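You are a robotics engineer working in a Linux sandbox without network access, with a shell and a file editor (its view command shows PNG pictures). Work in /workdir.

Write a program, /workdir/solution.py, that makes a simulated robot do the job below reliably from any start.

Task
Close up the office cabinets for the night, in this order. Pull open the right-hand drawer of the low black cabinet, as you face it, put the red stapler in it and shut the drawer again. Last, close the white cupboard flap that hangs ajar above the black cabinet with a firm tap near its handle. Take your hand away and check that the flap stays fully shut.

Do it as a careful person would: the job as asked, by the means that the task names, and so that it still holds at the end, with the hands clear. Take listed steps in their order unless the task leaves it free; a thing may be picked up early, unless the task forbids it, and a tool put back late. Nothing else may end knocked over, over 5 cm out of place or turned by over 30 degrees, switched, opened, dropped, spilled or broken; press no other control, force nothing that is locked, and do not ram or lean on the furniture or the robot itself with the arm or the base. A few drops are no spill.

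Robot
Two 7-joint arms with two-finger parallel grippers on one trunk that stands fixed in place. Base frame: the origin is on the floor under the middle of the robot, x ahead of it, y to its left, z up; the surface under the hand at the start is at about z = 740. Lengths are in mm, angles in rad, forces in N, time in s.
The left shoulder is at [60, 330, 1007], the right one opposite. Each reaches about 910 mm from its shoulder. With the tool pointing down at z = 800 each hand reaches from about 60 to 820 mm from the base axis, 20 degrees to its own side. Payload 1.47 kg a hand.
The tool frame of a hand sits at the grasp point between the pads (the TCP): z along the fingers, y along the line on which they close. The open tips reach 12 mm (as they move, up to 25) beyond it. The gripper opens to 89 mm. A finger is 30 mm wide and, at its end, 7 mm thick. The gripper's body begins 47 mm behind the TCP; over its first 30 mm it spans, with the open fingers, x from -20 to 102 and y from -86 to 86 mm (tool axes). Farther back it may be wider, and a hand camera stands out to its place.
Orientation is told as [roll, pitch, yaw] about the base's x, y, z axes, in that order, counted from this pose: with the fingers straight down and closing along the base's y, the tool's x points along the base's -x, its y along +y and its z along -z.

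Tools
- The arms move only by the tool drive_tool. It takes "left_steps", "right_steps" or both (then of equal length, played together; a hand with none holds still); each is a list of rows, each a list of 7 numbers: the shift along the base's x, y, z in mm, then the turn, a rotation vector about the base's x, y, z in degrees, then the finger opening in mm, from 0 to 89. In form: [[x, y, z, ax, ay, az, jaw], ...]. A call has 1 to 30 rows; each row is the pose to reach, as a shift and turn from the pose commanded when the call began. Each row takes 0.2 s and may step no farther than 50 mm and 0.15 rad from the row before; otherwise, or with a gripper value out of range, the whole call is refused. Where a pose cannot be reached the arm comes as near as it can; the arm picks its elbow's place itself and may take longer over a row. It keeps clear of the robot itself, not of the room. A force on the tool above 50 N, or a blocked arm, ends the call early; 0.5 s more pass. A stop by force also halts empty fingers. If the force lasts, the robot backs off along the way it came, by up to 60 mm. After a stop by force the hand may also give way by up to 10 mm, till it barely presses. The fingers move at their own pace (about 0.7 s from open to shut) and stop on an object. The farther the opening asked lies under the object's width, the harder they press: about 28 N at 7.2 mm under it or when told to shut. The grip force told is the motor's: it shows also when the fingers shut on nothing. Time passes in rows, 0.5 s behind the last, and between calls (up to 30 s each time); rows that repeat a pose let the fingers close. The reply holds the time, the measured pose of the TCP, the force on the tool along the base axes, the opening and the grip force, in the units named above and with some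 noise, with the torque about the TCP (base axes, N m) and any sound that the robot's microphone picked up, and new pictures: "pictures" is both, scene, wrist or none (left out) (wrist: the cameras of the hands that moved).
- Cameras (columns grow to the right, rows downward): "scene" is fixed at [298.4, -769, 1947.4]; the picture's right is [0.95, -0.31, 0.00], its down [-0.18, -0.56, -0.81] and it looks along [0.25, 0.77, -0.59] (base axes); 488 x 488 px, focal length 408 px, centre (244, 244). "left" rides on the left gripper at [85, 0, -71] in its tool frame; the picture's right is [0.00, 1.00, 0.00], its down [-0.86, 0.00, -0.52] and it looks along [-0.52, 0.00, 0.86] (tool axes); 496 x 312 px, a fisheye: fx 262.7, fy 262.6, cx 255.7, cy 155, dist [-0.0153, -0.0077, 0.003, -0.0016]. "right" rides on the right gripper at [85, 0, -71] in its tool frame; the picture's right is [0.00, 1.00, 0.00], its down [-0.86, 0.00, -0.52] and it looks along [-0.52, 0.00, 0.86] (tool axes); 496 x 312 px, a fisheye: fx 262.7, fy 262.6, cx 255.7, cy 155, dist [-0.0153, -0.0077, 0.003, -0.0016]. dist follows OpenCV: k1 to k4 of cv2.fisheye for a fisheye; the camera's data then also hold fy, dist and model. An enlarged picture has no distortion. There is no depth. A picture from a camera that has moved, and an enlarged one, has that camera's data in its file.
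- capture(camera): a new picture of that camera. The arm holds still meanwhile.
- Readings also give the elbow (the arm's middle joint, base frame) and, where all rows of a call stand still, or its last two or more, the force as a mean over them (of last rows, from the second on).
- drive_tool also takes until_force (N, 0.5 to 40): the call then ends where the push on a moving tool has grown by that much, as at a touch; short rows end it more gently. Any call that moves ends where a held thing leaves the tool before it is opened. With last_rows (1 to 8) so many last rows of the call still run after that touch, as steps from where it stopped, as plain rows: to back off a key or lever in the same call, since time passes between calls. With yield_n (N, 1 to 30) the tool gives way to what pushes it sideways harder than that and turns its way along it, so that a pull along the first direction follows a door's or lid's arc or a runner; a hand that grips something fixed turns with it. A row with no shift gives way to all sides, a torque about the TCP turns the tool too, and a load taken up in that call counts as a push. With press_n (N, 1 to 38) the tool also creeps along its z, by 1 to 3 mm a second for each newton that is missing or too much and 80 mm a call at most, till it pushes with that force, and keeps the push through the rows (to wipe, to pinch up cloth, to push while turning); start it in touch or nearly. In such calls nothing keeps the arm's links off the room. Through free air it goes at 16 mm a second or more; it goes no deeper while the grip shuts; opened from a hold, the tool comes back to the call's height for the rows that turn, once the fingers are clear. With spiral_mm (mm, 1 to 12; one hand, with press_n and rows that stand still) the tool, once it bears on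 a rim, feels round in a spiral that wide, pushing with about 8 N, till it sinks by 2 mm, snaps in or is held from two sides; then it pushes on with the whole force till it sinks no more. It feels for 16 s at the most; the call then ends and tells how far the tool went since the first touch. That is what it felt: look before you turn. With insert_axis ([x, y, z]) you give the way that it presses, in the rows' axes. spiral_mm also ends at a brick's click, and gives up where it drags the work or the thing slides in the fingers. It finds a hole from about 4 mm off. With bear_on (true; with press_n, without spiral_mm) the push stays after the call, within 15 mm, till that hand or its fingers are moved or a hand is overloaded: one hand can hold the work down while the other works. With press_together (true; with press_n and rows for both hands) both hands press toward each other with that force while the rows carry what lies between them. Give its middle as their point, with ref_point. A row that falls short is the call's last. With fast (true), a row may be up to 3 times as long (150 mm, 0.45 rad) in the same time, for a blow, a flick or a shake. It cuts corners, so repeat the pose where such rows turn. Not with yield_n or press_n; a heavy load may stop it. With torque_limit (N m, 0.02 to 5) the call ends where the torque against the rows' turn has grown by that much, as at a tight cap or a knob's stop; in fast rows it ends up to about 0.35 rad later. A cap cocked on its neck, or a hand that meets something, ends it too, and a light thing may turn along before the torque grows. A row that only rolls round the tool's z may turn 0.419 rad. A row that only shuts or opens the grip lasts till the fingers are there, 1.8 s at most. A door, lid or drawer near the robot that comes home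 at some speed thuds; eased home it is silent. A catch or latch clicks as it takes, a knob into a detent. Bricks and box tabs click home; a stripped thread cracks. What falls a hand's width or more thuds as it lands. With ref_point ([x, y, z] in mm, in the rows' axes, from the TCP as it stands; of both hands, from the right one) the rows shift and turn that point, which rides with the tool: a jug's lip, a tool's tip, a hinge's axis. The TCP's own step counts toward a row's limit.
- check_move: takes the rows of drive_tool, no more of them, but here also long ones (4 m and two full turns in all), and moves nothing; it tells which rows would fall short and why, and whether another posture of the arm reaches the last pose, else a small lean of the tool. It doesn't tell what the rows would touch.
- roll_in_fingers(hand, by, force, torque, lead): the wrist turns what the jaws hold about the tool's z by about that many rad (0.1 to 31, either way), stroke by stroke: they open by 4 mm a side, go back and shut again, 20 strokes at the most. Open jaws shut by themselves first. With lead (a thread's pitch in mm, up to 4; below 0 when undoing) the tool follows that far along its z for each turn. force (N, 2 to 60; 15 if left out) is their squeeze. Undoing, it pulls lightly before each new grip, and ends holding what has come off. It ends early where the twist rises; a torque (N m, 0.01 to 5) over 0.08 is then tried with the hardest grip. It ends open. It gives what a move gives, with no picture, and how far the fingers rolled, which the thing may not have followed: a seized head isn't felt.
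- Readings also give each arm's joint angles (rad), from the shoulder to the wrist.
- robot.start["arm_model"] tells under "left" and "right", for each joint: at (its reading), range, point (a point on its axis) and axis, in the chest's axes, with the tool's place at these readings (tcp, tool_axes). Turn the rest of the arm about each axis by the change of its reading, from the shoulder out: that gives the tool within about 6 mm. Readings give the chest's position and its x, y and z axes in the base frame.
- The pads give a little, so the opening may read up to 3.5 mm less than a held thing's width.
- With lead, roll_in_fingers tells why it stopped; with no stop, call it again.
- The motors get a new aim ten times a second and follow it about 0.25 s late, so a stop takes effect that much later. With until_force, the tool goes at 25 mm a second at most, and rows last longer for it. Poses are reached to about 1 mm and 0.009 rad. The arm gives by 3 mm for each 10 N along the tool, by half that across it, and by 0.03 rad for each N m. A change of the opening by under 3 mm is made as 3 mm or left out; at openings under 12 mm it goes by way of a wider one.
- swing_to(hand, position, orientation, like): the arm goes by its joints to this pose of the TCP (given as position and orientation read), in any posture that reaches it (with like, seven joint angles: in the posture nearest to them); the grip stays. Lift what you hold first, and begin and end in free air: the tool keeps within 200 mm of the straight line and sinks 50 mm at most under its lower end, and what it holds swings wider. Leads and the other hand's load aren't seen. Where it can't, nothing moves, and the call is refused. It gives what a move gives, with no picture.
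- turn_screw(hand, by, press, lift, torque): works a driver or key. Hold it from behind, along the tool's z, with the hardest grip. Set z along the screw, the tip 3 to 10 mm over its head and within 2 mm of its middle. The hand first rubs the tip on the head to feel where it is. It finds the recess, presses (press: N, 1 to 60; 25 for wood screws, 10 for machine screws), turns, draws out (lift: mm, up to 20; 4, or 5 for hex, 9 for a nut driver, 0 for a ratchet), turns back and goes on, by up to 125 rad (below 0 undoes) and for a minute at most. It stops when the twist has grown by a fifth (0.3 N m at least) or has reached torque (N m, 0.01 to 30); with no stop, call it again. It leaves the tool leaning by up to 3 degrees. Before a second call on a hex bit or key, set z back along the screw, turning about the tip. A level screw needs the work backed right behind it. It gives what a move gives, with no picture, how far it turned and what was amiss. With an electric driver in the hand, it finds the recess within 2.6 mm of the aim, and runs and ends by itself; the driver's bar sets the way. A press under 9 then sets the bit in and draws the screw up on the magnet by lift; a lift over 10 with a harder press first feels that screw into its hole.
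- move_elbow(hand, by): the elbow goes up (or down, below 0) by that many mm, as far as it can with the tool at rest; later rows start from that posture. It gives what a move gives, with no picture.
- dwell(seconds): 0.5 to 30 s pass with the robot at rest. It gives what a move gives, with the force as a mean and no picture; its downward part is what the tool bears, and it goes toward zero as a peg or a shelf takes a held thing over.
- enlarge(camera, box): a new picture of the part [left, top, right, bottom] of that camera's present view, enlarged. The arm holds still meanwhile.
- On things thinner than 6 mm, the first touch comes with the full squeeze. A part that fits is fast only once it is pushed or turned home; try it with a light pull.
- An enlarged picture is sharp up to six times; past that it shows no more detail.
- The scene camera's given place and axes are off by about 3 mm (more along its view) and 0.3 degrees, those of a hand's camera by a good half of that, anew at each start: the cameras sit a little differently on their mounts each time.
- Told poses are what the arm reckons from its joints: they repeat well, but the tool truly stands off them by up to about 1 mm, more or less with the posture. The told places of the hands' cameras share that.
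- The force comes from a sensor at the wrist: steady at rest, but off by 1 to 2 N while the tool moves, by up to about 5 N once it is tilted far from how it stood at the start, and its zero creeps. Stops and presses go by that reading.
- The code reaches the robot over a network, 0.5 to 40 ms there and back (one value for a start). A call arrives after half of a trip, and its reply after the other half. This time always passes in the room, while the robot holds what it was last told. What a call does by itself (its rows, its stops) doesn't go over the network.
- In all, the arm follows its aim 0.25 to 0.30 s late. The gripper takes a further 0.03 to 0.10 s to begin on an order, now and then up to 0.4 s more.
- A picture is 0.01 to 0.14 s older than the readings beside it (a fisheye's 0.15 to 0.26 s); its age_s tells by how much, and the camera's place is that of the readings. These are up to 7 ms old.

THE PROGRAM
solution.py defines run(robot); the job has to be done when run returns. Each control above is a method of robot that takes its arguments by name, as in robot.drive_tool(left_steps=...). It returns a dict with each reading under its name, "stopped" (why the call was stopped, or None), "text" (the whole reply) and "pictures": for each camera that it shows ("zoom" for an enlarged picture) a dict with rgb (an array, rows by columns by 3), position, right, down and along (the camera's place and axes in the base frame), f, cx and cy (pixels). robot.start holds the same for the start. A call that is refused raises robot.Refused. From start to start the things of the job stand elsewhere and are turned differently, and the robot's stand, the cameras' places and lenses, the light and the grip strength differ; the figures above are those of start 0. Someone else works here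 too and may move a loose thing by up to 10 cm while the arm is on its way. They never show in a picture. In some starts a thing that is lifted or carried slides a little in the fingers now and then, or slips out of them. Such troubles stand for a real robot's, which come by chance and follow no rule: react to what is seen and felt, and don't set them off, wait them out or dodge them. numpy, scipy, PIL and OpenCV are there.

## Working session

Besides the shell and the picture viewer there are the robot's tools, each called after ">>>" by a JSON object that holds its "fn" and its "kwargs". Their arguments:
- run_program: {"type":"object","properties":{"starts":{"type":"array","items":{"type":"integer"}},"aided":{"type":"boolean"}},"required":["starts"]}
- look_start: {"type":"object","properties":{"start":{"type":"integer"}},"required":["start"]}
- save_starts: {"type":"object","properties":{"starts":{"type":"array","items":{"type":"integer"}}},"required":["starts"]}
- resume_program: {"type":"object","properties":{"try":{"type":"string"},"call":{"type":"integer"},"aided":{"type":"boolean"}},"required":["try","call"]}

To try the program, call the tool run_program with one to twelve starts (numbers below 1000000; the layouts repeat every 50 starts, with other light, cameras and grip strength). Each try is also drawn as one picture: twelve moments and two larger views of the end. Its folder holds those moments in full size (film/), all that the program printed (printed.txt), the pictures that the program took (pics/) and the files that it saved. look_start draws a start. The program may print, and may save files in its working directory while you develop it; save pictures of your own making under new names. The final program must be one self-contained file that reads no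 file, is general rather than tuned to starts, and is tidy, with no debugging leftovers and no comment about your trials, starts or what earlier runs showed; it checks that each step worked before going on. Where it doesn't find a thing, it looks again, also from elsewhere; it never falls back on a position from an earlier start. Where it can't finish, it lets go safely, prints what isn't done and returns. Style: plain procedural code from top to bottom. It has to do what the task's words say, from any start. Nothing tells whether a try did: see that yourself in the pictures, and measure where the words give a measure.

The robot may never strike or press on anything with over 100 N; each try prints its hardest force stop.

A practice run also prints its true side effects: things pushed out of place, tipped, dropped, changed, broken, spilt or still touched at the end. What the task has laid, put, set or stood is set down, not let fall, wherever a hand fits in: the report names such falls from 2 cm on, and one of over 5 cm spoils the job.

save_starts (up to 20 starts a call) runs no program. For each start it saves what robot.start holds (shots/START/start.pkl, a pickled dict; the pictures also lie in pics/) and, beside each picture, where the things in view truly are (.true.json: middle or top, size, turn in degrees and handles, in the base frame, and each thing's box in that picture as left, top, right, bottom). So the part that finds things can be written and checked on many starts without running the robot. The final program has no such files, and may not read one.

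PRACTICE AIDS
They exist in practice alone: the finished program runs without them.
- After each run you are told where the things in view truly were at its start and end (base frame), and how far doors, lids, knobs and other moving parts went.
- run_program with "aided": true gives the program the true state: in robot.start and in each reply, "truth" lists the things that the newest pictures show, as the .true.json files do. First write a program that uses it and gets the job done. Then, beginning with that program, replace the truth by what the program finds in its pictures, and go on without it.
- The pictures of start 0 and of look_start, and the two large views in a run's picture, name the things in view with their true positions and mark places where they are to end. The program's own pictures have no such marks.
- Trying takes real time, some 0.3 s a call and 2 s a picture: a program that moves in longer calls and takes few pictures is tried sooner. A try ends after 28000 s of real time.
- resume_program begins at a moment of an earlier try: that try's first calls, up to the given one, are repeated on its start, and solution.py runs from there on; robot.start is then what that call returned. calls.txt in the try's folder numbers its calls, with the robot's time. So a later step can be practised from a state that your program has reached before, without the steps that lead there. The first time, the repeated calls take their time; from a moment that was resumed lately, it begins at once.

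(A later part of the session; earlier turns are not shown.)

```bash
cd /workdir && cat src/d_steps.py
```

```text
# ---------------------------------------------------------------- the drawer

DRAWER_PARTS = ("drawer front", "drawer handle", "drawer left", "drawer right", "drawer floor")
DRAWER_OPEN = 300.0
HANDLE_JAW = 38.0


def off_the_handle(grip):
    """The way back from the drawer's handle and up over the drawer."""
    back = shifted(backed(grip, 45), (0, 0, 5))
    return [back, shifted(back, (-40, 0, 60)), shifted(back, (-60, 0, 160))]


def plan_slide(job, target):
    """A way to the drawer's handle, and a grip on it that can take the drawer to target."""
    after = supposing(job, drawer_out=target)
    for pitch, heading, x in product((20, 30, 10, 45), (70, 60, 80, 50, 90, 105), (-50, -70, 0, 50)):
        grip = backed(hand_pose((x, -job.drawer_out, HANDLE_Z), heading, pitch, 90), 9)
        end = shifted(grip, (0, job.drawer_out - target, 0))
        way, joints = plan_way(job, backed(grip, 50), HANDLE_JAW, off_the_handle(grip)[:0:-1])
        joints = rehearse(job, joints, [grip, end], HANDLE_JAW, DRAWER_PARTS)
        if rehearse(after, joints, off_the_handle(end), HANDLE_JAW, ("drawer handle",)) is not None:
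            return way, grip
    raise Trouble("the drawer's handle is out of reach")


def slide_drawer(job, target, overrun, force):
    """Take the handle, slide the drawer till it is out by target, let go and look where it is."""
    way, grip = plan_slide(job, target)
    follow(job, way, HANDLE_JAW)
    drive(job, [grip], until_force=8)
    if 5 < set_jaw(job, 0, yield_n=4) < 16:
        end = shifted(hand(job), (0, job.drawer_out - target + overrun, 0))
        drive(job, [end], 15.0, until_force=force)
        job.drawer_out = max(0.0, job.drawer_out + grip[1, 3] - hand(job)[1, 3])
    set_jaw(job, HANDLE_JAW)
    withdraw(job, [off_the_handle(hand(job)), off_the_handle(hand(job))[:1]], ("drawer handle",))
    measure_drawer(job)


def open_drawer(job):
    for _ in range(3):
        slide_drawer(job, DRAWER_OPEN, overrun=0, force=25)
        if job.drawer_out > DRAWER_OPEN - 25:
            return
    raise Trouble("the drawer did not open")


def shut_drawer(job):
    change_to(job, "left")
    go_to_overview(job)
    for _ in range(3):
        slide_drawer(job, 0.0, overrun=15, force=16)
        if job.drawer_out < 3:
            return
    raise Trouble("the drawer did not shut")


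# ---------------------------------------------------------------- the stapler

NEAR_VIEW = hand_pose((-20, 0, 1140), 45, 30)
STAPLER_JAW = 80.0
CARRY_HEIGHT = 12.0
# Kinds of grip, in the stapler's frame: the best point for the TCP, the line along the pads and
# the offsets on it, how much higher the hand may stay, how far it may lean, and by how much the
# pads may stand askew, so that they turn the stapler as they close.
FIRM_GRIP = SimpleNamespace(point=(15, 0, 28), axis=(1, 0, 0), offsets=(-15, 0, 15),
                            rise=12, lean=6, swivels=[0])
LIGHT_GRIP = SimpleNamespace(point=(0, 0, 47), axis=(0.993, 0, -0.12), offsets=range(-60, 61, 15),
                             rise=8, lean=52, swivels=[0, 13, -13, 25, -25])
SIDE_GRIP = SimpleNamespace(point=(45, 0, 26), axis=(1, 0, 0), offsets=range(-105, 16, 15),
                            rise=22, lean=18, swivels=[0, 13, -13, 25, -25])
PITCHES = (85, 72, 62, 54, 48, 43, 38, 33, 28, 23)
PALM_EDGE = np.array([(-20, y, -47, 0) for y in range(-40, 41, 20)])


def within_reach(job, pose):
    """Whether the wrist can be near enough to the shoulder for this pose."""
    wrist = job.cabinet @ backed(pose, 247)
    offset = wrist[:3, 3] - job.arms[job.side].points[0]
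    along = offset @ wrist[:3, 2]
    return np.hypot(along, np.sqrt(offset @ offset - along ** 2) - 76) < 641


def hand_clear(job, boxes, pose, balls):
    return gap(boxes, carry(job.cabinet @ pose, balls[:, :3]), balls[:, 3]) > LEAST_GAP


def outward_heading(job, point):
    x, y, _ = point - carry(np.linalg.inv(job.cabinet), job.arms[job.side].points[0])
    return np.degrees(np.arctan2(y, x))


def failed_twice(job, in_hand):
    """Whether the stapler, held about like this, has failed to come up twice."""
    return sum(apart(in_hand, failed) < 9 for failed in job.failed_holds) >= 2


def stapler_grips(job, kind, swivel=0):
    """Grips of a kind that the hand fits into, the best first, each with the stapler's pose in it."""
    outward, grips = outward_heading(job, job.stapler[:3, 3]), []
    for offset, turn, pitch in product(kind.offsets, range(-80, 91, 10), PITCHES):
        point = carry(job.stapler, kind.point + np.multiply(offset, kind.axis))
        held = turned_about(job.stapler, point, swivel)
        grip = hand_pose(point, outward + turn, pitch)
        across = np.cross(grip[:3, 2], held[:3, :3] @ kind.axis)
        across *= np.copysign(1 / np.linalg.norm(across), across @ grip[:3, 1])
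        twist = np.degrees(np.arccos(min(1.0, across @ grip[:3, 1])))
        lean = np.degrees(np.arcsin(abs(across[2])))
        grip[:3, :2] = np.column_stack([np.cross(across, grip[:3, 2]), across])
        grip = backed(grip, min(10.0, lean / 3))
        if lean < kind.lean and within_reach(job, shifted(grip, (0, 0, 2 * CARRY_HEIGHT))):
            cost = (lean + lean ** 2 / 100 + abs(offset) + 10 * max(0, abs(kind.point[0] + offset) - 45)
                    + max(0, 72 - pitch) / 2 + twist / 6 + abs(turn) / 10)
            grips.append((cost, grip, held))
    boxes, balls = obstacles(job, ("stapler",)), np.vstack([hand_balls(STAPLER_JAW), hand_balls(STAPLER_WIDTH)])
    steps = [(STAPLER_BOX[0], end, *STAPLER_BOX[2:5], top) for end, top in STAPLER_STEPS]
    for _, lowest, held in sorted(grips, key=lambda entry: entry[0]):
        body = packed([(job.cabinet @ held, box) for box in steps])
        for grip in (shifted(lowest, (0, 0, rise)) for rise in range(0, kind.rise + 1, 2)):
            if hand_clear(job, body, grip, PALM_EDGE) and hand_clear(job, boxes, grip, balls):
                if not failed_twice(job, np.linalg.inv(grip) @ held):
                    yield grip, held
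                break


def drawer_places(job, held):
    """Poses for the stapler in the open part of the drawer, the plainest first."""
    middle = (85 - job.drawer_out) / 2
    spots = product((0, -40, 40, -80), (0, -20, 20, -40), range(-90, 91, 15))
    at_origin = shifted(held, (*-held[:2, 3], -(COUNTER_Z if on_counter(held) else DRAWER_FLOOR_Z)))
    return [frame((x, middle + y, DRAWER_FLOOR_Z), turn) @ at_origin
            for x, y, turn in sorted(spots, key=lambda spot: np.abs(spot) @ (1, 2, 1))]


def handy_places(job):
    """Poses on the counter, near its edge and in line with the arm, in which the stapler can be gripped firmly."""
    spots = np.array([(-15, 78, COUNTER_Z), (20, 75, COUNTER_Z), (-50, 70, COUNTER_Z)])
    places = (frame(spot, outward_heading(job, spot) + askew + end)
              for askew, spot, end in product((0, 15, -15, 30, -30), spots, (0, 180)))
    return [place for place in places if any(stapler_grips(supposing(job, stapler=place), FIRM_GRIP))]


def off_the_stapler(grip, distance=80.0):
    """The way back from a grip on the stapler, to where the fingers are clear of it."""
    return [backed(grip, distance / 2), shifted(backed(grip, distance), (0, 0, distance / 3.5))]


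def plan_carry(job, joints, grip, held, places):
    """The poses that take the stapler, once it is lifted, down to one of the places; or None."""
    in_hand = np.linalg.inv(grip) @ held
    middles = list(product(np.linspace(-58, 58, 6), [0], (24, 42)))
    load = np.c_[carry(in_hand, middles), np.full(len(middles), 24)]
    boxes = obstacles(job, ("stapler", "drawer floor", "counter"))
    lifted = shifted(grip, (0, 0, CARRY_HEIGHT))
    joints = rehearse(job, joints, [lifted], STAPLER_WIDTH, ("stapler",))
    for place in places if joints is not None else ():
        down = place @ np.linalg.inv(in_hand)
        if not (within_reach(job, down) and hand_clear(job, boxes, down, load + (0, 0, 0, 20))
                and hand_clear(job, boxes, down, hand_balls(STAPLER_JAW) + (0, 0, 0, 6))):
            continue
        height = lifted[2, 3] - down[2, 3]
        way = [shifted(down, (0, 0, height)), shifted(down, (0, 0, min(height, 80)))]
        there = rehearse(job, joints, way, STAPLER_WIDTH, ("stapler",), load)
        back = [*off_the_stapler(down), at_travel_height(off_the_stapler(down)[-1]), OVERVIEW]
        if rehearse(job, there, [down, *back], STAPLER_JAW, ("stapler",)) is not None:
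            return [*way, down]
    return None


def choices(job, may_shift):
    """Grips, each with places to carry the stapler to, in the order in which they are wanted.

    Over the drawer it should be held firmly: deep between the pads, on its arm and its base, and a
    little toward the hinge, where it balances. Where the hand can only lean over and pinch its arm,
    it is first shifted to a handier place on the counter. On its side, it is taken near the hinge.
    """
    if job.stapler[2, 2] < 0.5:
        kinds = [(SIDE_GRIP, False)]
    else:
        kinds = [(FIRM_GRIP, False), *[(LIGHT_GRIP, True)] * may_shift, (LIGHT_GRIP, False)]
    for kind, shift in kinds:
        places = handy_places(job) if shift else None
        for swivel in kind.swivels:
            for grip, held in islice(stapler_grips(job, kind, swivel), 40):
                yield grip, held, places if shift else drawer_places(job, held)


def plan_stapler(job, may_shift):
    """A way to the stapler, a grip, the stapler's pose in the hand, and a way to carry it; or None."""
    for grip, held, places in choices(job, may_shift):
        near, ready = off_the_stapler(grip)
        way, joints = plan_way(job, ready, STAPLER_JAW)
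        joints = rehearse(job, joints, [near, grip], STAPLER_JAW, ("stapler",))
        onward = plan_carry(job, joints, grip, held, places)
        if onward:
            return way, grip, np.linalg.inv(grip) @ held, onward
    return None


def close_in(job, grip):
    """Bring the open fingers around the stapler, looking before each step. False if it has moved."""
    on_stapler = np.linalg.inv(job.stapler) @ grip
    for distance in (45, 0):
        if not stapler_stayed(job, look(job)):
            return False
        if drive(job, [backed(job.stapler @ on_stapler, distance)], until_force=4):
            return False
    return stapler_stayed(job, look(job))


def lift_stapler(job, in_hand):
    """Grip the stapler and lift it a little. True if it is held as planned and has not slid."""
    width = set_jaw(job, 0)
    job.stapler, gripped = hand(job) @ in_hand, look(job)
    if not (30 < width < 68 and stapler_stayed(job, gripped, tolerance=30.0)):
        return False
    if drive(job, [shifted(hand(job), (0, 0, CARRY_HEIGHT))]):
        return False
    slide = np.abs(red_extent(look(job)) - red_extent(gripped)).max()
    return slide < 8 and abs(reading(job, "grip_width") - width) < 2


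def holding(job):
    return job.jaw == 0 and reading(job, "grip_width") > 15


def lower_stapler(job):
    """Lower the stapler, if it is held, till it touches."""
    if holding(job):
        drive(job, [shifted(hand(job), (0, 0, DRAWER_FLOOR_Z + 15 - hand(job)[2, 3]))], 10.0, until_force=4)


def carry_stapler(job, way):
    """Carry the stapler and set it down. If it touches early, it hangs askew and is laid over first."""
    drive(job, way[:-1], 25.0)
    lower_stapler(job)
    height, nearly_down = hand(job)[2, 3], way[-1][2, 3] + 20
    if holding(job) and nearly_down < height < COUNTER_Z:
        drive(job, [shifted(hand(job), (0, 0, nearly_down - height))], 3.0, yield_n=1, until_force=25)
        lower_stapler(job)


def let_go(job):
    set_jaw(job, STAPLER_JAW)
    withdraw(job, [off_the_stapler(hand(job), distance) for distance in (80, 60, 40)], ("stapler",))


def back_off(job, ready, in_hand):
    """Draw back from the stapler and find it anew. If it has not moved, the hold was at fault."""
    expected = job.stapler
    withdraw(job, [[ready]], ("stapler",))
    if not stapler_seen(job, look(job)):
        find_stapler(job)
    if apart(job.stapler, expected) < SAME_PLACE:
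        job.failed_holds.append(in_hand)


def move_stapler(job, way, grip, in_hand, onward):
    """One go at taking the stapler and setting it down. Ends with a look at where it is."""
    follow(job, way, STAPLER_JAW)
    if not close_in(job, grip):
        back_off(job, way[-1], in_hand)
        return
    if lift_stapler(job, in_hand):
        carry_stapler(job, onward)
        job.slipped = not holding(job)
        if job.slipped:
            print("The stapler slipped out of the fingers.")
    else:
        job.failed_holds.append(in_hand)
        # A hold that may not bear the stapler will do to slide it along the counter, unless it has rolled.
        if reading(job, "grip_width") > 30 and on_counter(onward[-1] @ in_hand):
            drive(job, [shifted(onward[-1], (0, 0, hand(job)[2, 3] - onward[-1][2, 3]))], until_force=8)
        lower_stapler(job)
    job.stapler = hand(job) @ in_hand
    let_go(job)
    find_stapler(job)


def bring_stapler_in(job):
    """Move the stapler till it lies in the drawer, and tell whether it does.

    If it has fallen in, it is taken up and set down. Where no grip is found, it may have been
    seen amiss, and it is looked at from nearer.
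    """
    find_stapler(job)
    nearer_pictures = islice(pictures_from(job, NEAR_VIEW), 2)
    for attempt in range(12):
        inside = in_drawer(job, job.stapler)
        if inside and not job.slipped:
            break
        plan = plan_stapler(job, may_shift=attempt < 7 and not inside)
        if plan:
            move_stapler(job, *plan)
        elif not any(stapler_seen(job, picture) for picture in nearer_pictures):
            break
    return in_drawer(job, job.stapler)


def put_stapler_away(job):
    for side in ("left", "right"):
        change_to(job, side)
        if bring_stapler_in(job):
            job.stapler = None
            return
    raise Trouble("no grip within reach brought the stapler into the drawer")


# ---------------------------------------------------------------- the flap

TAP_DOWN = 305.0
TAP_RUN_UP = 25.0
FLAP_PARTS = ("flap", "flap handle", "cupboards")


def plan_tap(job, follow_through):
    """A way to the flap, and a stroke above its handle: where it meets the flap and where it ends."""
    for heading, pitch, x in product((80, 70, 60), (0, -8), (-15, -45)):
        first, last = (carry(flap_frame(angle), (x, 0, -TAP_DOWN)) for angle in (job.flap_angle, 0))
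        direction = flap_frame(job.flap_angle / 2)[:3, 1]
        pose = hand_pose((0, 0, 0), heading, pitch)
        corners = carry(pose, list(product((-15, 15), (-7, 7), [25])))
        pose = shifted(pose, (0, -corners[:, 1].max(), 0))
        ready = shifted(pose, first - TAP_RUN_UP * direction)
        end = shifted(pose, last + follow_through * direction)
        way, joints = plan_way(job, ready, job.jaw, [backed(ready, 50)])
        if rehearse(job, joints, [end], 0, FLAP_PARTS) is not None:
            return way, [shifted(pose, first + 8 * direction), end]
    raise Trouble("the flap is out of reach")


def tap_flap_shut(job):
    go_to_overview(job)
    measure_flap(job)
    for follow_through in (20.0, 20.0, 23.0, 26.0):
        way, poses = plan_tap(job, follow_through)
        follow(job, way, 0)
        ready = told_pose(job)
        stroke = steps_through(ready, [job.cabinet @ pose for pose in poses], 55.0)
        if play(job, job.side, [*stroke, stroke[-1], *stroke[-2::-1], ready], 0.0, fast=True):
            follow(job, way[-1:])
        job.now = job.robot.dwell(seconds=2)
        measure_flap(job)
        if job.flap_angle == 0:
            return
    raise Trouble("the flap does not stay shut")


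# ---------------------------------------------------------------- the job

STEPS = [("find the cabinet", find_cabinet), ("open the drawer", open_drawer),
         ("put the stapler in the drawer", put_stapler_away), ("shut the drawer", shut_drawer),
         ("tap the flap shut", tap_flap_shut)]


def trouble_in(job, step):
    """Do a step. If it fails, let go, take the hand back to the overview and return what went wrong."""
    try:
        step(job)
    except (Trouble, job.robot.Refused) as trouble:
        if job.cabinet is not None:
            with suppress(Trouble, job.robot.Refused):
                lower_stapler(job)
                let_go(job)
                go_to_overview(job)
        return trouble
    return None


def run(robot):
    arms = {side: upright_arm(robot.start, side) for side in ("left", "right")}
    job = SimpleNamespace(robot=robot, now=robot.start, arms=arms, side="left", jaw=89.0, postures={},
                          cabinet=None, drawer_out=0.0, flap_angle=FLAP_AJAR, stapler=None, punch=None,
                          failed_holds=[], slipped=False)
    park_right_arm(job)
    job.rests = {side: told_pose(job, side) for side in arms}
    for done, (_, step) in enumerate(STEPS):
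        # A step that fails is given a second go.
        trouble = trouble_in(job, step) and trouble_in(job, step)
        if trouble:
            print(f"Stopped: {trouble}. Not done: {', '.join(name for name, _ in STEPS[done:])}.")
            return
    print("Done: the stapler is in the shut drawer, and the flap stays shut.")
```

```bash
cd /workdir && cat tmp/knock.py; cat tools/res557.py; cat tools/fake.py; cat tmp/stat.py; ls runs | tail -20; cat runs/081*/trace.txt | cut -c1-260
```

```text
import sys; sys.argv=['x']
exec(open('/workdir/tools/fake.py').read().split("if __name__")[0])
D=pickle.load(open('/workdir/runs/081_start557/data.pkl','rb'))
job=mk(STANDS['B'],(87,132,102)); job.drawer_out=295; job.side='right'; a=job.arms['right']
def show(tag,q):
    m,r=body_balls(a,q,80); R=room_boxes(job)
    G=sorted((gap(packed([(job.cabinet@p,b)]),m[i:i+1],r[i:i+1]),n,i) for n,(p,b) in R.items() for i in range(19))
    print(tag,q,'tool',(np.linalg.inv(job.cabinet)@tool_pose(a,q))[:3,3].round(),[('%.0f'%g,n,i,carry(np.linalg.inv(job.cabinet),m[i]).round().tolist()) for g,n,i in G[:3]])
for i in(3,4,5,7,8,10,11,12): show(i,np.array(D[i]['now']['right_joint angles']))
job.now=D[5]['now']; q=joints_now(job); h=hand(job)
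for d in(15,30,45):
    q=next_posture(a,q,job.cabinet@backed(h,-d)); show('pred %d'%d,q)
show('blocked',np.array([-0.2,1.3,1.3,0.8,-1.,0.4,-0.9]))

def _run(robot):
    job=SimpleNamespace(robot=robot,now=robot.start,arms=pickle.load(open('/workdir/tmp/arms.pkl','rb')),side='left',jaw=89.,postures={},failed_holds=[],slipped=False,cabinet=frame((754,-7,0),-45),drawer_out=295.,flap_angle=20.,stapler=None,punch=None)
    job.rests={'right':told_pose(job,'right'),'left':frame((327.2,330.2,1229.4))}; job.rests['left'][:3,:3]=TOOL_AT_ZERO
    for name,step in STEPS[2:]: print(name,trouble_in(job,step))
# kinematic stand-in for the robot, to test the planning offline
import sys,pickle,time,os,numpy as np
from multiprocessing import Pool
for f in('a_head','b_move','c0_cam','c1_cab','c2_fit','d_steps'): exec(open('/workdir/src/%s.py'%f).read())
np.set_printoptions(precision=2,suppress=True,linewidth=170)
STANDS={'A':((718,28),-45),'B':((754,-7),-45),'C':((683,-7),-45),'D':((438,528),0),'E':((438,478),0)}
st=pickle.load(open('/workdir/shots/0/start.pkl','rb'))
def heading_of(pose): return np.degrees(np.arctan2(pose[1, 0], pose[0, 0]))
def setq(job,side,q):
    a=job.arms[side]; T=joint_moves(a.axes,a.points,q)[-1]@a.tool
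    job.now={**job.now,side+'_joint angles':q,side+'_position':T[:3,3],side+'_orientation':Rotation.from_matrix(T[:3,:3]@TOOL_AT_ZERO).as_euler('xyz'),'stopped':None}
def play(job,side,steps,jaw,**o):
    q=joints_now(job,side); W=job.W
    global JOINT_MARGIN,LEAST_ELBOW_BEND
    keep=JOINT_MARGIN,LEAST_ELBOW_BEND; JOINT_MARGIN,LEAST_ELBOW_BEND=0,0.5
    stopped=None
    try:
      for s in steps_through(told_pose(job,side),steps,25 if 'until_force' not in o else 4):
        if side==job.side and hasattr(job,'rests'):
            h=np.linalg.inv(job.cabinet)@s
            if W.held is not None and 'until_force' in o:
                P=h@W.held; z=carry(P,(0,0,25))[2]-(25 if P[2,2]>.5 else 19)
                if z<(DRAWER_FLOOR_Z if P[1,3]<15 else COUNTER_Z): stopped='touch'; break
            if W.bar and h[1,3]>0: stopped='touch'; break
        q=next_posture(job.arms[side],q,s)
        if q is None: raise Trouble('FAKE: fell short')
        setq(job,side,q)
    finally: JOINT_MARGIN,LEAST_ELBOW_BEND=keep
    if side==job.side and hasattr(job,'rests'):
        h=hand(job); w=jaw
        if o.get('fast'): W.flap=0
        if W.held is not None: W.stapler=h@W.held
        if W.bar: W.out=max(0,-h[1,3]-8)
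        if jaw>0:
            if W.held is not None: W.stapler=frame((*W.stapler[:2,3],0),heading_of(W.stapler))@frame((0,0,DRAWER_FLOOR_Z if W.stapler[1,3]<15 else COUNTER_Z))@frame((0,0,resting(W.roll)[2,3]))@shifted(resting(W.roll),-resting(W.roll)[:3,3])
            W.held=None; W.bar=False
        elif abs(h[2,3]-HANDLE_Z)<10 and abs(h[1,3]+W.out)<20 and W.held is None: W.bar=True; w=11
        elif W.held is not None or np.linalg.norm(h[:3,3]-carry(W.stapler,(0,0,40)))<85:
            if W.held is None: W.grips.append((side,h,W.stapler))
            W.held=np.linalg.inv(h)@W.stapler; w=36
        job.now[side+'_grip_width']=w; W.qs.append(q)
    return stopped
def go(job,p):
    for _ in pictures_from(job,p): return
    raise Trouble('no way to view')
def look(job): return None
def red_extent(p): return np.zeros(4)
def stapler_seen(job,p): job.stapler=job.W.stapler; return True
def find_stapler(job): go_to_overview(job); job.stapler=job.W.stapler
def stapler_stayed(job,p,tolerance=0): job.stapler=job.W.stapler; return True
def measure_drawer(job): go(job,shifted(OVERVIEW,(0,-job.drawer_out*0.7,0))); job.drawer_out=job.W.out
def measure_flap(job): go(job,FLAP_VIEW); job.flap_angle=job.W.flap
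def mk(stand,sp):
    (x,y),a=stand; roll=sp[3] if len(sp)>3 else 0
    job=SimpleNamespace(now=dict(st),side='left',arms={h:upright_arm(st,h) for h in('left','right')},cabinet=frame((x,y,0),a),drawer_out=0,flap_angle=20,punch=frame((-168,162,955),20),stapler=frame((sp[0],sp[1],955),sp[2])@resting(roll),jaw=89.,postures={},failed_holds=[],slipped=False,robot=SimpleNamespace())
    job.robot.dwell=lambda seconds: job.now
    job.robot.Refused=KeyError
    def swing_to(hand,position,orientation,like): setq(job,hand,np.array(like)); return job.now
    job.robot.swing_to=swing_to
    job.W=SimpleNamespace(held=None,bar=False,out=0,flap=20,stapler=job.stapler,grips=[],qs=[],roll=roll)
    return job
def describe(job):
    return [s[0].upper()+'l%.0f p%.0f x%.0f h%.0f s%.0f'%(np.degrees(np.arcsin(abs(h[2,1]))),np.degrees(np.arcsin(-h[2,2])),(np.linalg.inv(P)@h)[0,3],h[2,3]-955,np.degrees(np.arcsin(abs(h[:3,1]@P[:3,0])))) for s,h,P in job.W.grips]
def one(arg):
    name,stand,sp=arg; job=mk(stand,sp); t=time.time()
    try:
        park_right_arm(job); job.rests={s:told_pose(job,s) for s in job.arms}; go_to_overview(job); open_drawer(job); put_stapler_away(job); shut_drawer(job); tap_flap_shut(job); r='ok'
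    except Trouble as e: r=str(e)
    return name,tuple(np.round(sp).astype(int).tolist()),r,round(time.time()-t),describe(job)
def only_stapler(arg):
    name,stand,sp=arg; job=mk(stand,sp); t=time.time()
    try:
        park_right_arm(job); job.rests={s:told_pose(job,s) for s in job.arms}; go_to_overview(job); job.drawer_out=job.W.out=296; put_stapler_away(job); job.side=='right' and (shut_drawer(job),tap_flap_shut(job)); r='ok'
    except Trouble as e: r=str(e)
    return name,tuple(np.round(sp).astype(int).tolist()),r,round(time.time()-t),describe(job)
def known():
    import json,glob
    out=[]
    for k in range(30):
        T=[t for f in glob.glob('/workdir/shots/%d/**/*scene*.true.json'%k,recursive=True) for t in json.load(open(f))['things']]
        dr=[t for t in T if t['name']=='right base drawer'][0]; s=[t for t in T if t['name']=='stapler'][0]
        n=np.array(dr['axis']); o=np.array(dr['handles'][0]); a=np.degrees(np.arctan2(n[0],-n[1]))
        p=np.linalg.inv(frame((o[0],o[1],0),a))@frame(s['centre'],s['yaw'])
        out.append((k,((o[0],o[1]),a),(p[0,3],p[1,3],heading_of(p))))
    return out
def letter(stand): return min(STANDS,key=lambda k:np.hypot(*np.subtract(STANDS[k][0],stand[0])))
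def free(sp,margin=8):
    job=mk(STANDS['A'],sp); R=room_boxes(job)
    B=packed([R[k] for k in('punch','wall','archive','papers')]+[(frame((192,153,955)),(-25,25,-25,25,0,300))])
    pts=carry(job.stapler,[(x,y,10) for x in np.linspace(-75,75,11) for y in(-19,19)])
    return gap(B,pts,np.zeros(len(pts)))>margin and pts[:,1].min()>15 and np.hypot(*(pts[:,:2]-(192,153)).T).min()>35+margin
def moved(n,seed=0):
    rng=np.random.default_rng(seed); K=known(); out=[]
    while len(out)<n:
        k,stand,sp=K[len(out)%30]; r=rng.uniform(45,100); a=rng.uniform(0,2*np.pi); q=(sp[0]+r*np.cos(a),sp[1]+r*np.sin(a),sp[2]+rng.uniform(-30,30))
        if free(q): out.append(('%d%s'%(k,letter(stand)),stand,q))
    return out
def fallen(n,seed=0):
    rng=np.random.default_rng(seed); K=known(); out=[]
    while len(out)<n:
        k,stand,sp=K[len(out)%30]; f=rng.uniform(0,1); q=(sp[0]*(.6+.4*f)+rng.normal(0,12),45+(sp[1]-45)*f+rng.normal(0,12),sp[2]+rng.uniform(-15,15),rng.choice([90,-90]))
        if free(q,0): out.append(('%d%s'%(k,letter(stand)),stand,q))
    return out
if __name__=='__main__':
    mode=sys.argv[1]; n=int(sys.argv[2]) if len(sys.argv)>2 else 30
    f,L={'known':lambda:(one,known()),'moved':lambda:(only_stapler,moved(n)),'fallen':lambda:(only_stapler,fallen(n))}[mode]()
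    with Pool() as P: R=P.map(f,L,1)
    for r in R:
        if r[2]!='ok' or len(r[4])>2 or (mode!='fallen' and int(r[4][-1].split()[3][1:])>43) or len(sys.argv)>3: print(r)
    print(mode,sum(r[2]=='ok' for r in R),'of',len(R),'max time',max(r[3] for r in R),'grips',np.bincount([len(r[4]) for r in R]))
import sys; A=sys.argv[1:]; sys.argv=['x']
exec(open('/workdir/tools/fake.py').read().split("if __name__")[0])
import json,glob
_pf=pictures_from
def pictures_from(job,*v):
    return iter(()) if v[0] is NEAR_VIEW else _pf(job,*v)
def known():
    out=[]
    for k in range(50):
        try:
            T=[t for f in glob.glob('/workdir/shots/%d/**/*.true.json'%k,recursive=True) for t in json.load(open(f))['things']]
            dr=[t for t in T if t['name']=='right base drawer'][0]; s=[t for t in T if t['name']=='stapler'][0]
        except IndexError: continue
        n=np.array(dr['axis']); o=np.array(dr['handles'][0]); a=np.degrees(np.arctan2(n[0],-n[1]))
        p=np.linalg.inv(frame((o[0],o[1],0),a))@frame(s['centre'],s['yaw'])
        out.append((k,((o[0],o[1]),a),(p[0,3],p[1,3],heading_of(p))))
    return out
def moved(n,seed):
    rng=np.random.default_rng(seed); K=known(); out=[]
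    while len(out)<n:
        k,stand,sp=K[len(out)%len(K)]; r=rng.uniform(45,100); a=rng.uniform(0,2*np.pi); q=(sp[0]+r*np.cos(a),sp[1]+r*np.sin(a),sp[2]+rng.uniform(-30,30))
        if free(q): out.append(('%d%s'%(k,letter(stand)),stand,q))
    return out
if __name__=='__main__':
    print(len(known()),'layouts',flush=True)
    L=moved(int(A[0]),int(A[1])) if A[0].isdigit() else [(a,STANDS[a[0]],tuple(map(float,a[1:].split(',')))) for a in A]
    R=[]
    with Pool() as P:
        for r in P.imap(only_stapler,L):
            R.append(r)
            if r[2]!='ok' or not A[0].isdigit(): print(r,flush=True)
    print(sum(r[2]=='ok' for r in R),'of',len(R),np.bincount([len(r[4]) for r in R]))
076_start541
076_start542
077_start538
077_start541
078_start538
078_start541
079_start538
080_start543
080_start544
080_start545
080_start546
080_start547
080_start548
080_start549
080_start550
080_start553
080_start554
080_start557
080_start561
081_start557
   play l t59 n14 [ -90.  -99. 1191.] miss 1 F [ 0.8 -0.2 -0.1] T [0.03 0.03 0.15] w 88.8 q [ 1.3  0.1 -0.6  1.7 -0.9  0.7  1.2]   
   play l t60 n1 [ -90. -101. 1189.] miss 1 F [ 0.8 -0.2  0.1] T [0.03 0.04 0.14] w 88.8 q [ 1.3  0.1 -0.6  1.7 -0.9  0.6  1.2]   
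stapler_seen #0 True [ 83. 131. 955.] h102 r0 TRUE stapler [ 87. 132. 955.] h102 r0 tilt 0; handle [   0. -296.  858.] out 295.4; flap 20.0
find_stapler #0  ('[ 83. 131. 955.] h102 r0', 'punch', '[-170.  161.  955.] h20 r0') TRUE stapler [ 87. 132. 955.] h102 r0 tilt 0; handle [   0. -296.  858.] out 295.4; flap 20.0
   play l t66 n4 [ -20.   -1. 1140.] miss 1 F [ 0.7 -0.6  0.9] T [0.04 0.09 0.16] w 88.8 q [ 1.   0.5 -0.6  1.5 -0.6  0.4  1. ]   
stapler_seen #1 True [ 84. 131. 955.] h102 r0 TRUE stapler [ 87. 132. 955.] h102 r0 tilt 0; handle [   0. -296.  858.] out 295.4; flap 20.0
   play l t72 n2 [  50.    0. 1140.] miss 0 F [ 1.  -0.1  0.1] T [0.04 0.07 0.15] w 88.8 q [ 0.8  0.8 -0.5  1.  -0.4  0.6  0.8]   
stapler_seen #2 True [ 85. 131. 955.] h102 r0 TRUE stapler [ 87. 132. 955.] h102 r0 tilt 0; handle [   0. -296.  858.] out 295.4; flap 20.0
   play l t82 n26 [-541.  -63. 1229.] miss 1 F [ 0.2 -0.2 -0.5] T [0.05 0.   0.01] w 88.8 q [ 1.6 -0.9 -0.6  1.7 -0.6  2.2 -2.3]   
   play r t86 n18 [ -90. -100. 1190.] miss 1 F [-1.2  2.2 -2.1] T [-0.16 -0.2  -0.32] w 88.8 q [-0.4  0.1  1.1  1.8 -1.1  0.7  1.3]   
   play r t87 n1 [ -91. -100. 1190.] miss 1 F [-0.6  1.8 -2.2] T [-0.12 -0.21 -0.23] w 88.8 q [-0.4  0.1  1.1  1.8 -1.1  0.7  1.3]   
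stapler_seen #3 True [ 89. 133. 955.] h102 r0 TRUE stapler [ 87. 132. 955.] h102 r0 tilt 0; handle [   0. -296.  858.] out 295.4; flap 20.0
find_stapler #3  ('[ 89. 133. 955.] h102 r0', 'punch', '[-168.  163.  955.] h20 r0') TRUE stapler [ 87. 132. 955.] h102 r0 tilt 0; handle [   0. -296.  858.] out 295.4; flap 20.0
   play r t92 n9 [  95.   11. 1072.] miss 1 F [-1.1  1.5 -1.3] T [-0.01 -0.09 -0.17] w 80.0 q [-0.4  1.2  1.3  1.2 -1.   0.4 -0.7]   
stapler_stayed #4 True [ 87. 132. 955.] h102 r0 TRUE stapler [ 87. 132. 955.] h102 r0 tilt 0; handle [   0. -296.  858.] out 295.4; flap 20.0
   play r t96 n2 [  94.   40. 1033.] miss 0 F [-1.2  1.1 -1.5] T [ 0.03 -0.15 -0.17] w 80.0 q [-0.3  1.3  1.3  1.1 -1.   0.4 -0.8] {'until_force': 4}  
stapler_stayed #5 True [ 87. 133. 955.] h102 r0 TRUE stapler [ 87. 132. 955.] h102 r0 tilt 0; handle [   0. -296.  858.] out 295.4; flap 20.0
   play r t99 n2 [ 100.   69. 1031.] miss 22 F [-1.2  1.6 -1.1] T [-0.02 -0.08 -0.17] w 80.0 q [-0.2  1.3  1.3  0.8 -1.   0.4 -0.9] {'until_force': 4} stopped in row 2 (right hand): the arm was blocked (forearm on something outside); the commanded pos ['the ri
   play r t100 n2 [  94.   11. 1071.] miss 2 F [-1.3  1.1 -1.6] T [ 0.   -0.13 -0.18] w 80.0 q [-0.4  1.2  1.3  1.2 -1.   0.4 -0.7]   ['hardest press of base, trunk or arm so far: 55 N', 'stops so far: 1']
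stapler_seen #6 True [ 87. 132. 955.] h102 r0 TRUE stapler [ 87. 132. 955.] h102 r0 tilt 0; handle [   0. -296.  858.] out 295.4; flap 20.0
   play r t104 n1 [  94.   10. 1072.] miss 1 F [-0.9  1.5 -1.5] T [ 0.01 -0.1  -0.16] w 80.0 q [-0.4  1.1  1.3  1.2 -1.   0.4 -0.7]   ['hardest press of base, trunk or arm so far: 55 N', 'stops so far: 1']
stapler_stayed #7 True [ 87. 132. 955.] h102 r0 TRUE stapler [ 87. 132. 955.] h102 r0 tilt 0; handle [   0. -296.  858.] out 295.4; flap 20.0
   play r t108 n2 [  95.   41. 1032.] miss 1 F [-0.7  1.1 -1.5] T [ 0.05 -0.11 -0.13] w 80.0 q [-0.3  1.2  1.3  1.1 -1.   0.4 -0.8] {'until_force': 4}  ['hardest press of base, trunk or arm so far: 55 N', 'stops so far: 1']
stapler_stayed #8 True [ 87. 133. 955.] h102 r0 TRUE stapler [ 87. 132. 955.] h102 r0 tilt 0; handle [   0. -296.  858.] out 295.4; flap 20.0
   play r t111 n2 [  98.   76. 1030.] miss 18 F [-1.1  1.3 -0.7] T [-0.01 -0.06 -0.16] w 80.0 q [-0.1  1.3  1.3  0.8 -0.9  0.5 -0.9] {'until_force': 4} stopped in row 2 (right hand): the arm was blocked (forearm on something outside); the commanded pos ['the r
   play r t112 n2 [  94.    9. 1074.] miss 2 F [-0.8  1.7 -1.2] T [ 0.   -0.06 -0.13] w 80.0 q [-0.4  1.1  1.3  1.2 -1.   0.4 -0.7]   ['hardest press of base, trunk or arm so far: 55 N', 'stops so far: 2']
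stapler_seen #9 True [ 87. 132. 955.] h102 r0 TRUE stapler [ 87. 132. 955.] h102 r0 tilt 0; handle [   0. -296.  858.] out 295.4; flap 20.0
   play r t116 n2 [  82.   14. 1078.] miss 2 F [-0.2  1.3 -2. ] T [ 0.01 -0.11 -0.12] w 80.0 q [-0.3  1.   1.1  1.2 -1.   0.4 -0.6]   ['hardest press of base, trunk or arm so far: 55 N', 'stops so far: 2']
stapler_stayed #10 True [ 87. 133. 955.] h102 r0 TRUE stapler [ 87. 132. 955.] h102 r0 tilt 0; handle [   0. -296.  858.] out 295.4; flap 20.0
   play r t120 n2 [  87.   44. 1037.] miss 1 F [-0.8  1.6 -1.3] T [-0.03 -0.08 -0.16] w 80.0 q [-0.2  1.1  1.   1.1 -1.1  0.4 -0.6] {'until_force': 4}  ['hardest press of base, trunk or arm so far: 55 N', 'stops so far: 2']
stapler_stayed #11 True [ 87. 132. 955.] h102 r0 TRUE stapler [ 87. 132. 955.] h102 r0 tilt 0; handle [   0. -296.  858.] out 295.4; flap 20.0
   play r t124 n2 [  94.   81. 1013.] miss 1 F [-0.8  1.3 -1.3] T [-0.03 -0.1  -0.16] w 80.0 q [-0.   1.3  1.   0.7 -1.   0.5 -0.8] {'until_force': 4}  ['hardest press of base, trunk or arm so far: 55 N', 'stops so far: 2']
stapler_stayed #12 True [ 87. 133. 955.] h102 r0 TRUE stapler [ 87. 132. 955.] h102 r0 tilt 0; handle [   0. -296.  858.] out 295.4; flap 20.0
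   play r t126 n3 [  94.   81. 1013.] miss 0 F [-0.8  1.3 -1.1] T [-0.09 -0.06 -0.18] w 36.3 q [-0.   1.3  1.   0.7 -1.   0.5 -0.8]   ['hardest press of base, trunk or arm so far: 55 N', 'stops so far: 2']
stapler_stayed #13 True [ 89. 134. 955.] h104 r0 TRUE stapler [ 89. 133. 955.] h103 r0 tilt 0; handle [   0. -296.  858.] out 295.4; flap 20.0
   play r t128 n1 [  94.   81. 1026.] miss 1 F [-0.6  1.2 -2.1] T [-0.03 -0.12 -0.19] w 36.3 q [-0.   1.2  1.1  0.7 -1.   0.5 -0.8]   ['hardest press of base, trunk or arm so far: 55 N', 'stops so far: 2']
lift_stapler #14 False (array([224,  32, 294, 274]), array([224,  50, 294, 271]), 36.3, 25.9, 'lean37 pitch33 h58') TRUE stapler [ 94. 131. 954.] h98 r0 tilt 7; handle [   0. -296.  858.] out 295.4; flap 20.0
   play r t137 n5 [ -67.   21. 1025.] miss 0 F [-0.6  2.4 -3.3] T [-0.07 -0.08 -0.15] w 36.3 q [ 0.1  0.6  0.6  1.5 -1.5  0.7  0.7] {'until_force': 8}  ['hardest press of base, trunk or arm so far: 55 N', 'stops so far: 2']
   play r t138 n20 [ -67.   21. 1023.] miss 196 F [-0.5  2.1 -4.1] T [-0.15 -0.03 -0.22] w 36.3 q [ 0.1  0.6  0.6  1.5 -1.5  0.7  0.7] {'until_force': 4} stopped in row 2 (right hand): the force on the tool changed by as much as was asked; the commanded  ['har
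   play r t139 n3 [ -67.   21. 1023.] miss 0 F [-0.3  1.7 -1.6] T [-0.07 -0.12 -0.18] w 80.0 q [ 0.1  0.6  0.6  1.5 -1.5  0.7  0.7]   ['hardest press of base, trunk or arm so far: 55 N', 'stops so far: 2']
   play r t141 n3 [-110.  -31. 1089.] miss 0 F [-0.6  1.8 -2. ] T [-0.11 -0.18 -0.22] w 80.0 q [ 0.1  0.4  0.7  1.7 -1.3  0.7  0.6]   ['hardest press of base, trunk or arm so far: 55 N', 'stops so far: 2']
   play r t144 n7 [ -90. -100. 1190.] miss 1 F [-0.1  2.  -2.1] T [-0.1  -0.18 -0.22] w 88.8 q [-0.   0.   0.7  1.8 -1.   0.7  1.3]   ['hardest press of base, trunk or arm so far: 55 N', 'stops so far: 2']
   play r t146 n1 [ -90. -100. 1191.] miss 1 F [-0.5  2.3 -1.9] T [-0.13 -0.13 -0.28] w 88.8 q [-0.4  0.1  1.1  1.8 -1.1  0.7  1.3]   ['hardest press of base, trunk or arm so far: 55 N', 'stops so far: 2']
stapler_seen #15 True [-43.  65. 955.] h71 r0 TRUE stapler [-45.  64. 955.] h71 r0 tilt 0; handle [   0. -296.  858.] out 295.4; flap 20.0
find_stapler #15  ('[-43.  65. 955.] h71 r0', 'punch', '[-168.  164.  955.] h20 r0') TRUE stapler [-45.  64. 955.] h71 r0 tilt 0; handle [   0. -296.  858.] out 295.4; flap 20.0
   play r t148 n5 [ -57.   20. 1082.] miss 1 F [-0.8  0.8 -0.7] T [-0.09 -0.04 -0.09] w 80.0 q [-0.1  0.8  1.1  1.1 -0.9  1.   0.5]   ['hardest press of base, trunk or arm so far: 55 N', 'stops so far: 2']
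stapler_stayed #16 True [-44.  66. 955.] h71 r0 TRUE stapler [-45.  64. 955.] h71 r0 tilt 0; handle [   0. -296.  858.] out 295.4; flap 20.0
   play r t152 n2 [ -51.   39. 1030.] miss 0 F [-0.6  0.8 -0.7] T [-0.09 -0.02 -0.08] w 80.0 q [-0.   0.9  1.   1.1 -1.   0.9  0.5] {'until_force': 4}  ['hardest press of base, trunk or arm so far: 55 N', 'stops so far: 2']
stapler_stayed #17 True [-43.  66. 955.] h71 r0 TRUE stapler [-45.  64. 955.] h71 r0 tilt 0; handle [   0. -296.  858.] out 295.4; flap 20.0
   play r t156 n2 [-43.  65. 995.] miss 1 F [-0.5  0.9 -0.6] T [-0.1   0.   -0.07] w 80.0 q [ 0.1  1.1  0.9  0.9 -1.   0.9  0.4] {'until_force': 4}  ['hardest press of base, trunk or arm so far: 55 N', 'stops so far: 2']
stapler_stayed #18 True [-43.  67. 955.] h71 r0 TRUE stapler [-45.  64. 955.] h71 r0 tilt 0; handle [   0. -296.  858.] out 295.4; flap 20.0
   play r t158 n3 [-44.  66. 994.] miss 1 F [-2.7  0.1  0.9] T [-0.05 -0.01 -0.09] w 35.2 q [ 0.1  1.1  0.9  0.9 -1.   0.9  0.4]   ['hardest press of base, trunk or arm so far: 55 N', 'stops so far: 2']
stapler_stayed #19 True [-41.  66. 955.] h72 r0 TRUE stapler [-44.  65. 955.] h71 r0 tilt 1; handle [   0. -296.  858.] out 295.4; flap 20.0
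   play r t160 n1 [ -43.   66. 1004.] miss 2 F [-0.3  0.6 -3.5] T [-0.03 -0.03 -0.07] w 35.2 q [ 0.1  1.   0.9  0.9 -1.   0.9  0.4]   ['hardest press of base, trunk or arm so far: 55 N', 'stops so far: 2']
lift_stapler #20 True (array([210,  73, 302, 311]), array([210,  73, 302, 311]), 35.2, 25.6, 'lean2 pitch54 h38') TRUE stapler [-44.  65. 966.] h71 r0 tilt 1; handle [   0. -296.  858.] out 295.4; flap 20.0
   play r t165 n12 [   0. -106.  932.] miss 1 F [-0.4  1.1 -0.7] T [-0.09  0.04 -0.1 ] w 35.2 q [-0.5  0.6  1.   1.8 -1.2  0.5  1. ]   ['hardest press of base, trunk or arm so far: 55 N', 'stops so far: 2']
   play r t169 n11 [  -1. -105.  865.] miss 38 F [-2.1 -1.1  4.2] T [-0.18 -0.14 -0.12] w 35.2 q [-0.3  0.7  0.8  1.8 -1.4  0.4  1.2] {'until_force': 4} stopped in row 9 (right hand): the force on the tool changed by as much as was asked; the commanded  ['hear
   play r t171 n3 [   0. -106.  862.] miss 3 F [-0.7  1.  -1.2] T [-0.12 -0.07 -0.11] w 79.6 q [-0.3  0.7  0.8  1.8 -1.4  0.4  1.2]   ['hardest press of base, trunk or arm so far: 55 N', 'stops so far: 2']
   play r t172 n4 [ -24. -147.  950.] miss 1 F [-0.5  0.9 -1.2] T [-0.09 -0.03 -0.09] w 79.6 q [-0.6  0.4  1.1  2.  -1.1  0.4  1. ]   ['hardest press of base, trunk or arm so far: 55 N', 'stops so far: 2']
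   play r t175 n7 [ -90. -100. 1188.] miss 2 F [-0.3  2.1 -2.2] T [-0.11 -0.17 -0.23] w 88.3 q [-0.4  0.1  1.1  1.8 -1.1  0.7  1.3]   ['hardest press of base, trunk or arm so far: 55 N', 'stops so far: 2']
   play r t177 n1 [ -91. -100. 1190.] miss 1 F [-0.3  1.8 -1.9] T [-0.11 -0.15 -0.22] w 88.3 q [-0.4  0.1  1.1  1.8 -1.1  0.7  1.3]   ['hardest press of base, trunk or arm so far: 55 N', 'stops so far: 2']
stapler_seen #21 True [   2. -102.  812.] h57 r0 TRUE stapler [  -1. -103.  812.] h57 r0 tilt 0; handle [   0. -293.  858.] out 292.9; flap 20.0
find_stapler #21  ('[   2. -102.  812.] h57 r0', 'punch', '[-167.  163.  955.] h20 r0') TRUE stapler [  -1. -103.  812.] h57 r0 tilt 0; handle [   0. -293.  858.] out 292.9; flap 20.0
   play r t182 n18 [   4. -742. 1229.] miss 1 F [ 0.2 -0.8  0.3] T [ 0.08 -0.02 -0.01] w 88.3 q [ 0.6 -0.9 -0.6  1.7 -0.5  2.2 -2.3]   ['hardest press of base, trunk or arm so far: 55 N', 'stops so far: 2']
   play l t188 n26 [ -90. -100. 1190.] miss 0 F [0.6 0.  0.2] T [0.02 0.06 0.1 ] w 88.8 q [ 1.2  0.1 -0.5  1.7 -1.   0.7  1.2]   ['hardest press of base, trunk or arm so far: 55 N', 'stops so far: 2']
   play l t192 n12 [ -78. -344.  878.] miss 1 F [ 0.8 -0.5  0.5] T [0.   0.11 0.18] w 38.0 q [ 1.5  0.8 -0.3  1.5 -1.2  1.2  0.6]   ['hardest press of base, trunk or arm so far: 55 N', 'stops so far: 2']
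   play l t194 n2 [ -55. -301.  861.] miss 1 F [ 0.8 -0.6  0.3] T [0.01 0.07 0.18] w 38.0 q [ 1.4  0.9 -0.3  1.5 -1.2  1.1  0.7] {'until_force': 8}  ['hardest press of base, trunk or arm so far: 55 N', 'stops so far: 2']
   play l t196 n3 [ -54. -302.  861.] miss 1 F [ 0.8 -0.6  0.2] T [-0.49 -0.42  0.54] w 14.0 q [ 1.4  0.9 -0.3  1.5 -1.2  1.1  0.7] {'yield_n': 4}  ['hardest press of base, trunk or arm so far: 55 N', 'stops so far: 2']
   play l t209 n21 [-54.  -8. 861.] miss 17 F [-1.1 -2.1  0.5] T [-0.53 -0.39  0.61] w 13.1 q [ 1.   0.8 -0.5  1.6 -1.6  0.6  0.9] {'until_force': 16} stopped in row 21 (left hand): the force on the tool changed by as much as was asked; the commanded  ['heard:
   play l t210 n3 [-54.  -8. 861.] miss 0 F [ 0.9 -0.5  0.3] T [0.02 0.08 0.2 ] w 37.5 q [ 1.   0.8 -0.5  1.6 -1.6  0.6  0.9]   ['hardest press of base, trunk or arm so far: 55 N', 'stops so far: 2']
   play l t212 n7 [-136.  -45. 1040.] miss 1 F [ 0.9 -0.4  0.3] T [0.01 0.08 0.19] w 37.5 q [ 1.2  0.2 -0.6  2.  -1.6  0.8  0.5]   ['hardest press of base, trunk or arm so far: 55 N', 'stops so far: 2']
   play l t215 n11 [ -90. -101. 1190.] miss 1 F [ 0.7 -0.3  0. ] T [0.04 0.02 0.13] w 88.8 q [ 1.1  0.1 -0.5  1.7 -0.9  0.7  1.2]   ['hardest press of base, trunk or arm so far: 55 N', 'stops so far: 2']
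measure_drawer #22  2.2 TRUE stapler [ -1. 190. 812.] h57 r0 tilt 0; handle [  0.   0. 858.] out 0.0; flap 20.0
   play l t217 n1 [ -90. -100. 1190.] miss 0 F [ 0.8 -0.2  0. ] T [0.04 0.04 0.15] w 88.8 q [ 1.1  0.1 -0.5  1.7 -1.   0.7  1.2]   ['hardest press of base, trunk or arm so far: 55 N', 'stops so far: 2']
   play l t220 n11 [-399.  -30. 1489.] miss 1 F [ 1.2 -1.1  0.6] T [-0.1   0.14  0.26] w 88.8 q [ 1.1 -0.5 -0.2  1.7 -1.7  1.6  1.3]   ['hardest press of base, trunk or arm so far: 55 N', 'stops so far: 2']
measure_flap #23  20.5 TRUE stapler [ -1. 190. 812.] h57 r0 tilt 0; handle [  0.   0. 858.] out 0.0; flap 20.0
   play l t223 n6 [-219.   65. 1496.] miss 1 F [ 0.8 -1.1  0.4] T [-0.09  0.12  0.18] w 0.0 q [ 0.9  0.2 -0.5  1.  -1.3  1.1  1.2]   ['hardest press of base, trunk or arm so far: 55 N', 'stops so far: 2']
   play l t225 n9 [-216.  197. 1477.] miss 134 F [ 0.1 -5.  -0.8] T [-0.17  0.2   0.26] w 0.0 q [ 0.6  0.4 -0.5  0.9 -1.   0.8  1.1] {'fast': True} stopped in row 6 (left hand): the force on the tool passed its limit at 50 N (the readings are from  ['heard: th
   play l t226 n4 [-220.   67. 1498.] miss 3 F [ 0.3 -1.1  1.1] T [-0.14  0.19  0.14] w 0.0 q [ 0.9  0.2 -0.5  1.  -1.3  1.1  1.2]   ['hardest press of base, trunk or arm so far: 55 N', 'stops so far: 3, the hardest at 50 N']
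   play l t230 n6 [-401.  -31. 1490.] miss 1 F [ 0.8 -1.   0.9] T [-0.11  0.16  0.23] w 88.8 q [ 1.1 -0.5 -0.2  1.8 -1.7  1.6  1.3]   ['hardest press of base, trunk or arm so far: 55 N', 'stops so far: 3, the hardest at 50 N']
joint_width #24 2.658298389207385  TRUE stapler [ -1. 190. 812.] h57 r0 tilt 0; handle [  0.   0. 858.] out 0.0; flap 0.0
measure_flap #24  0.0 TRUE stapler [ -1. 190. 812.] h57 r0 tilt 0; handle [  0.   0. 858.] out 0.0; flap 0.0
```

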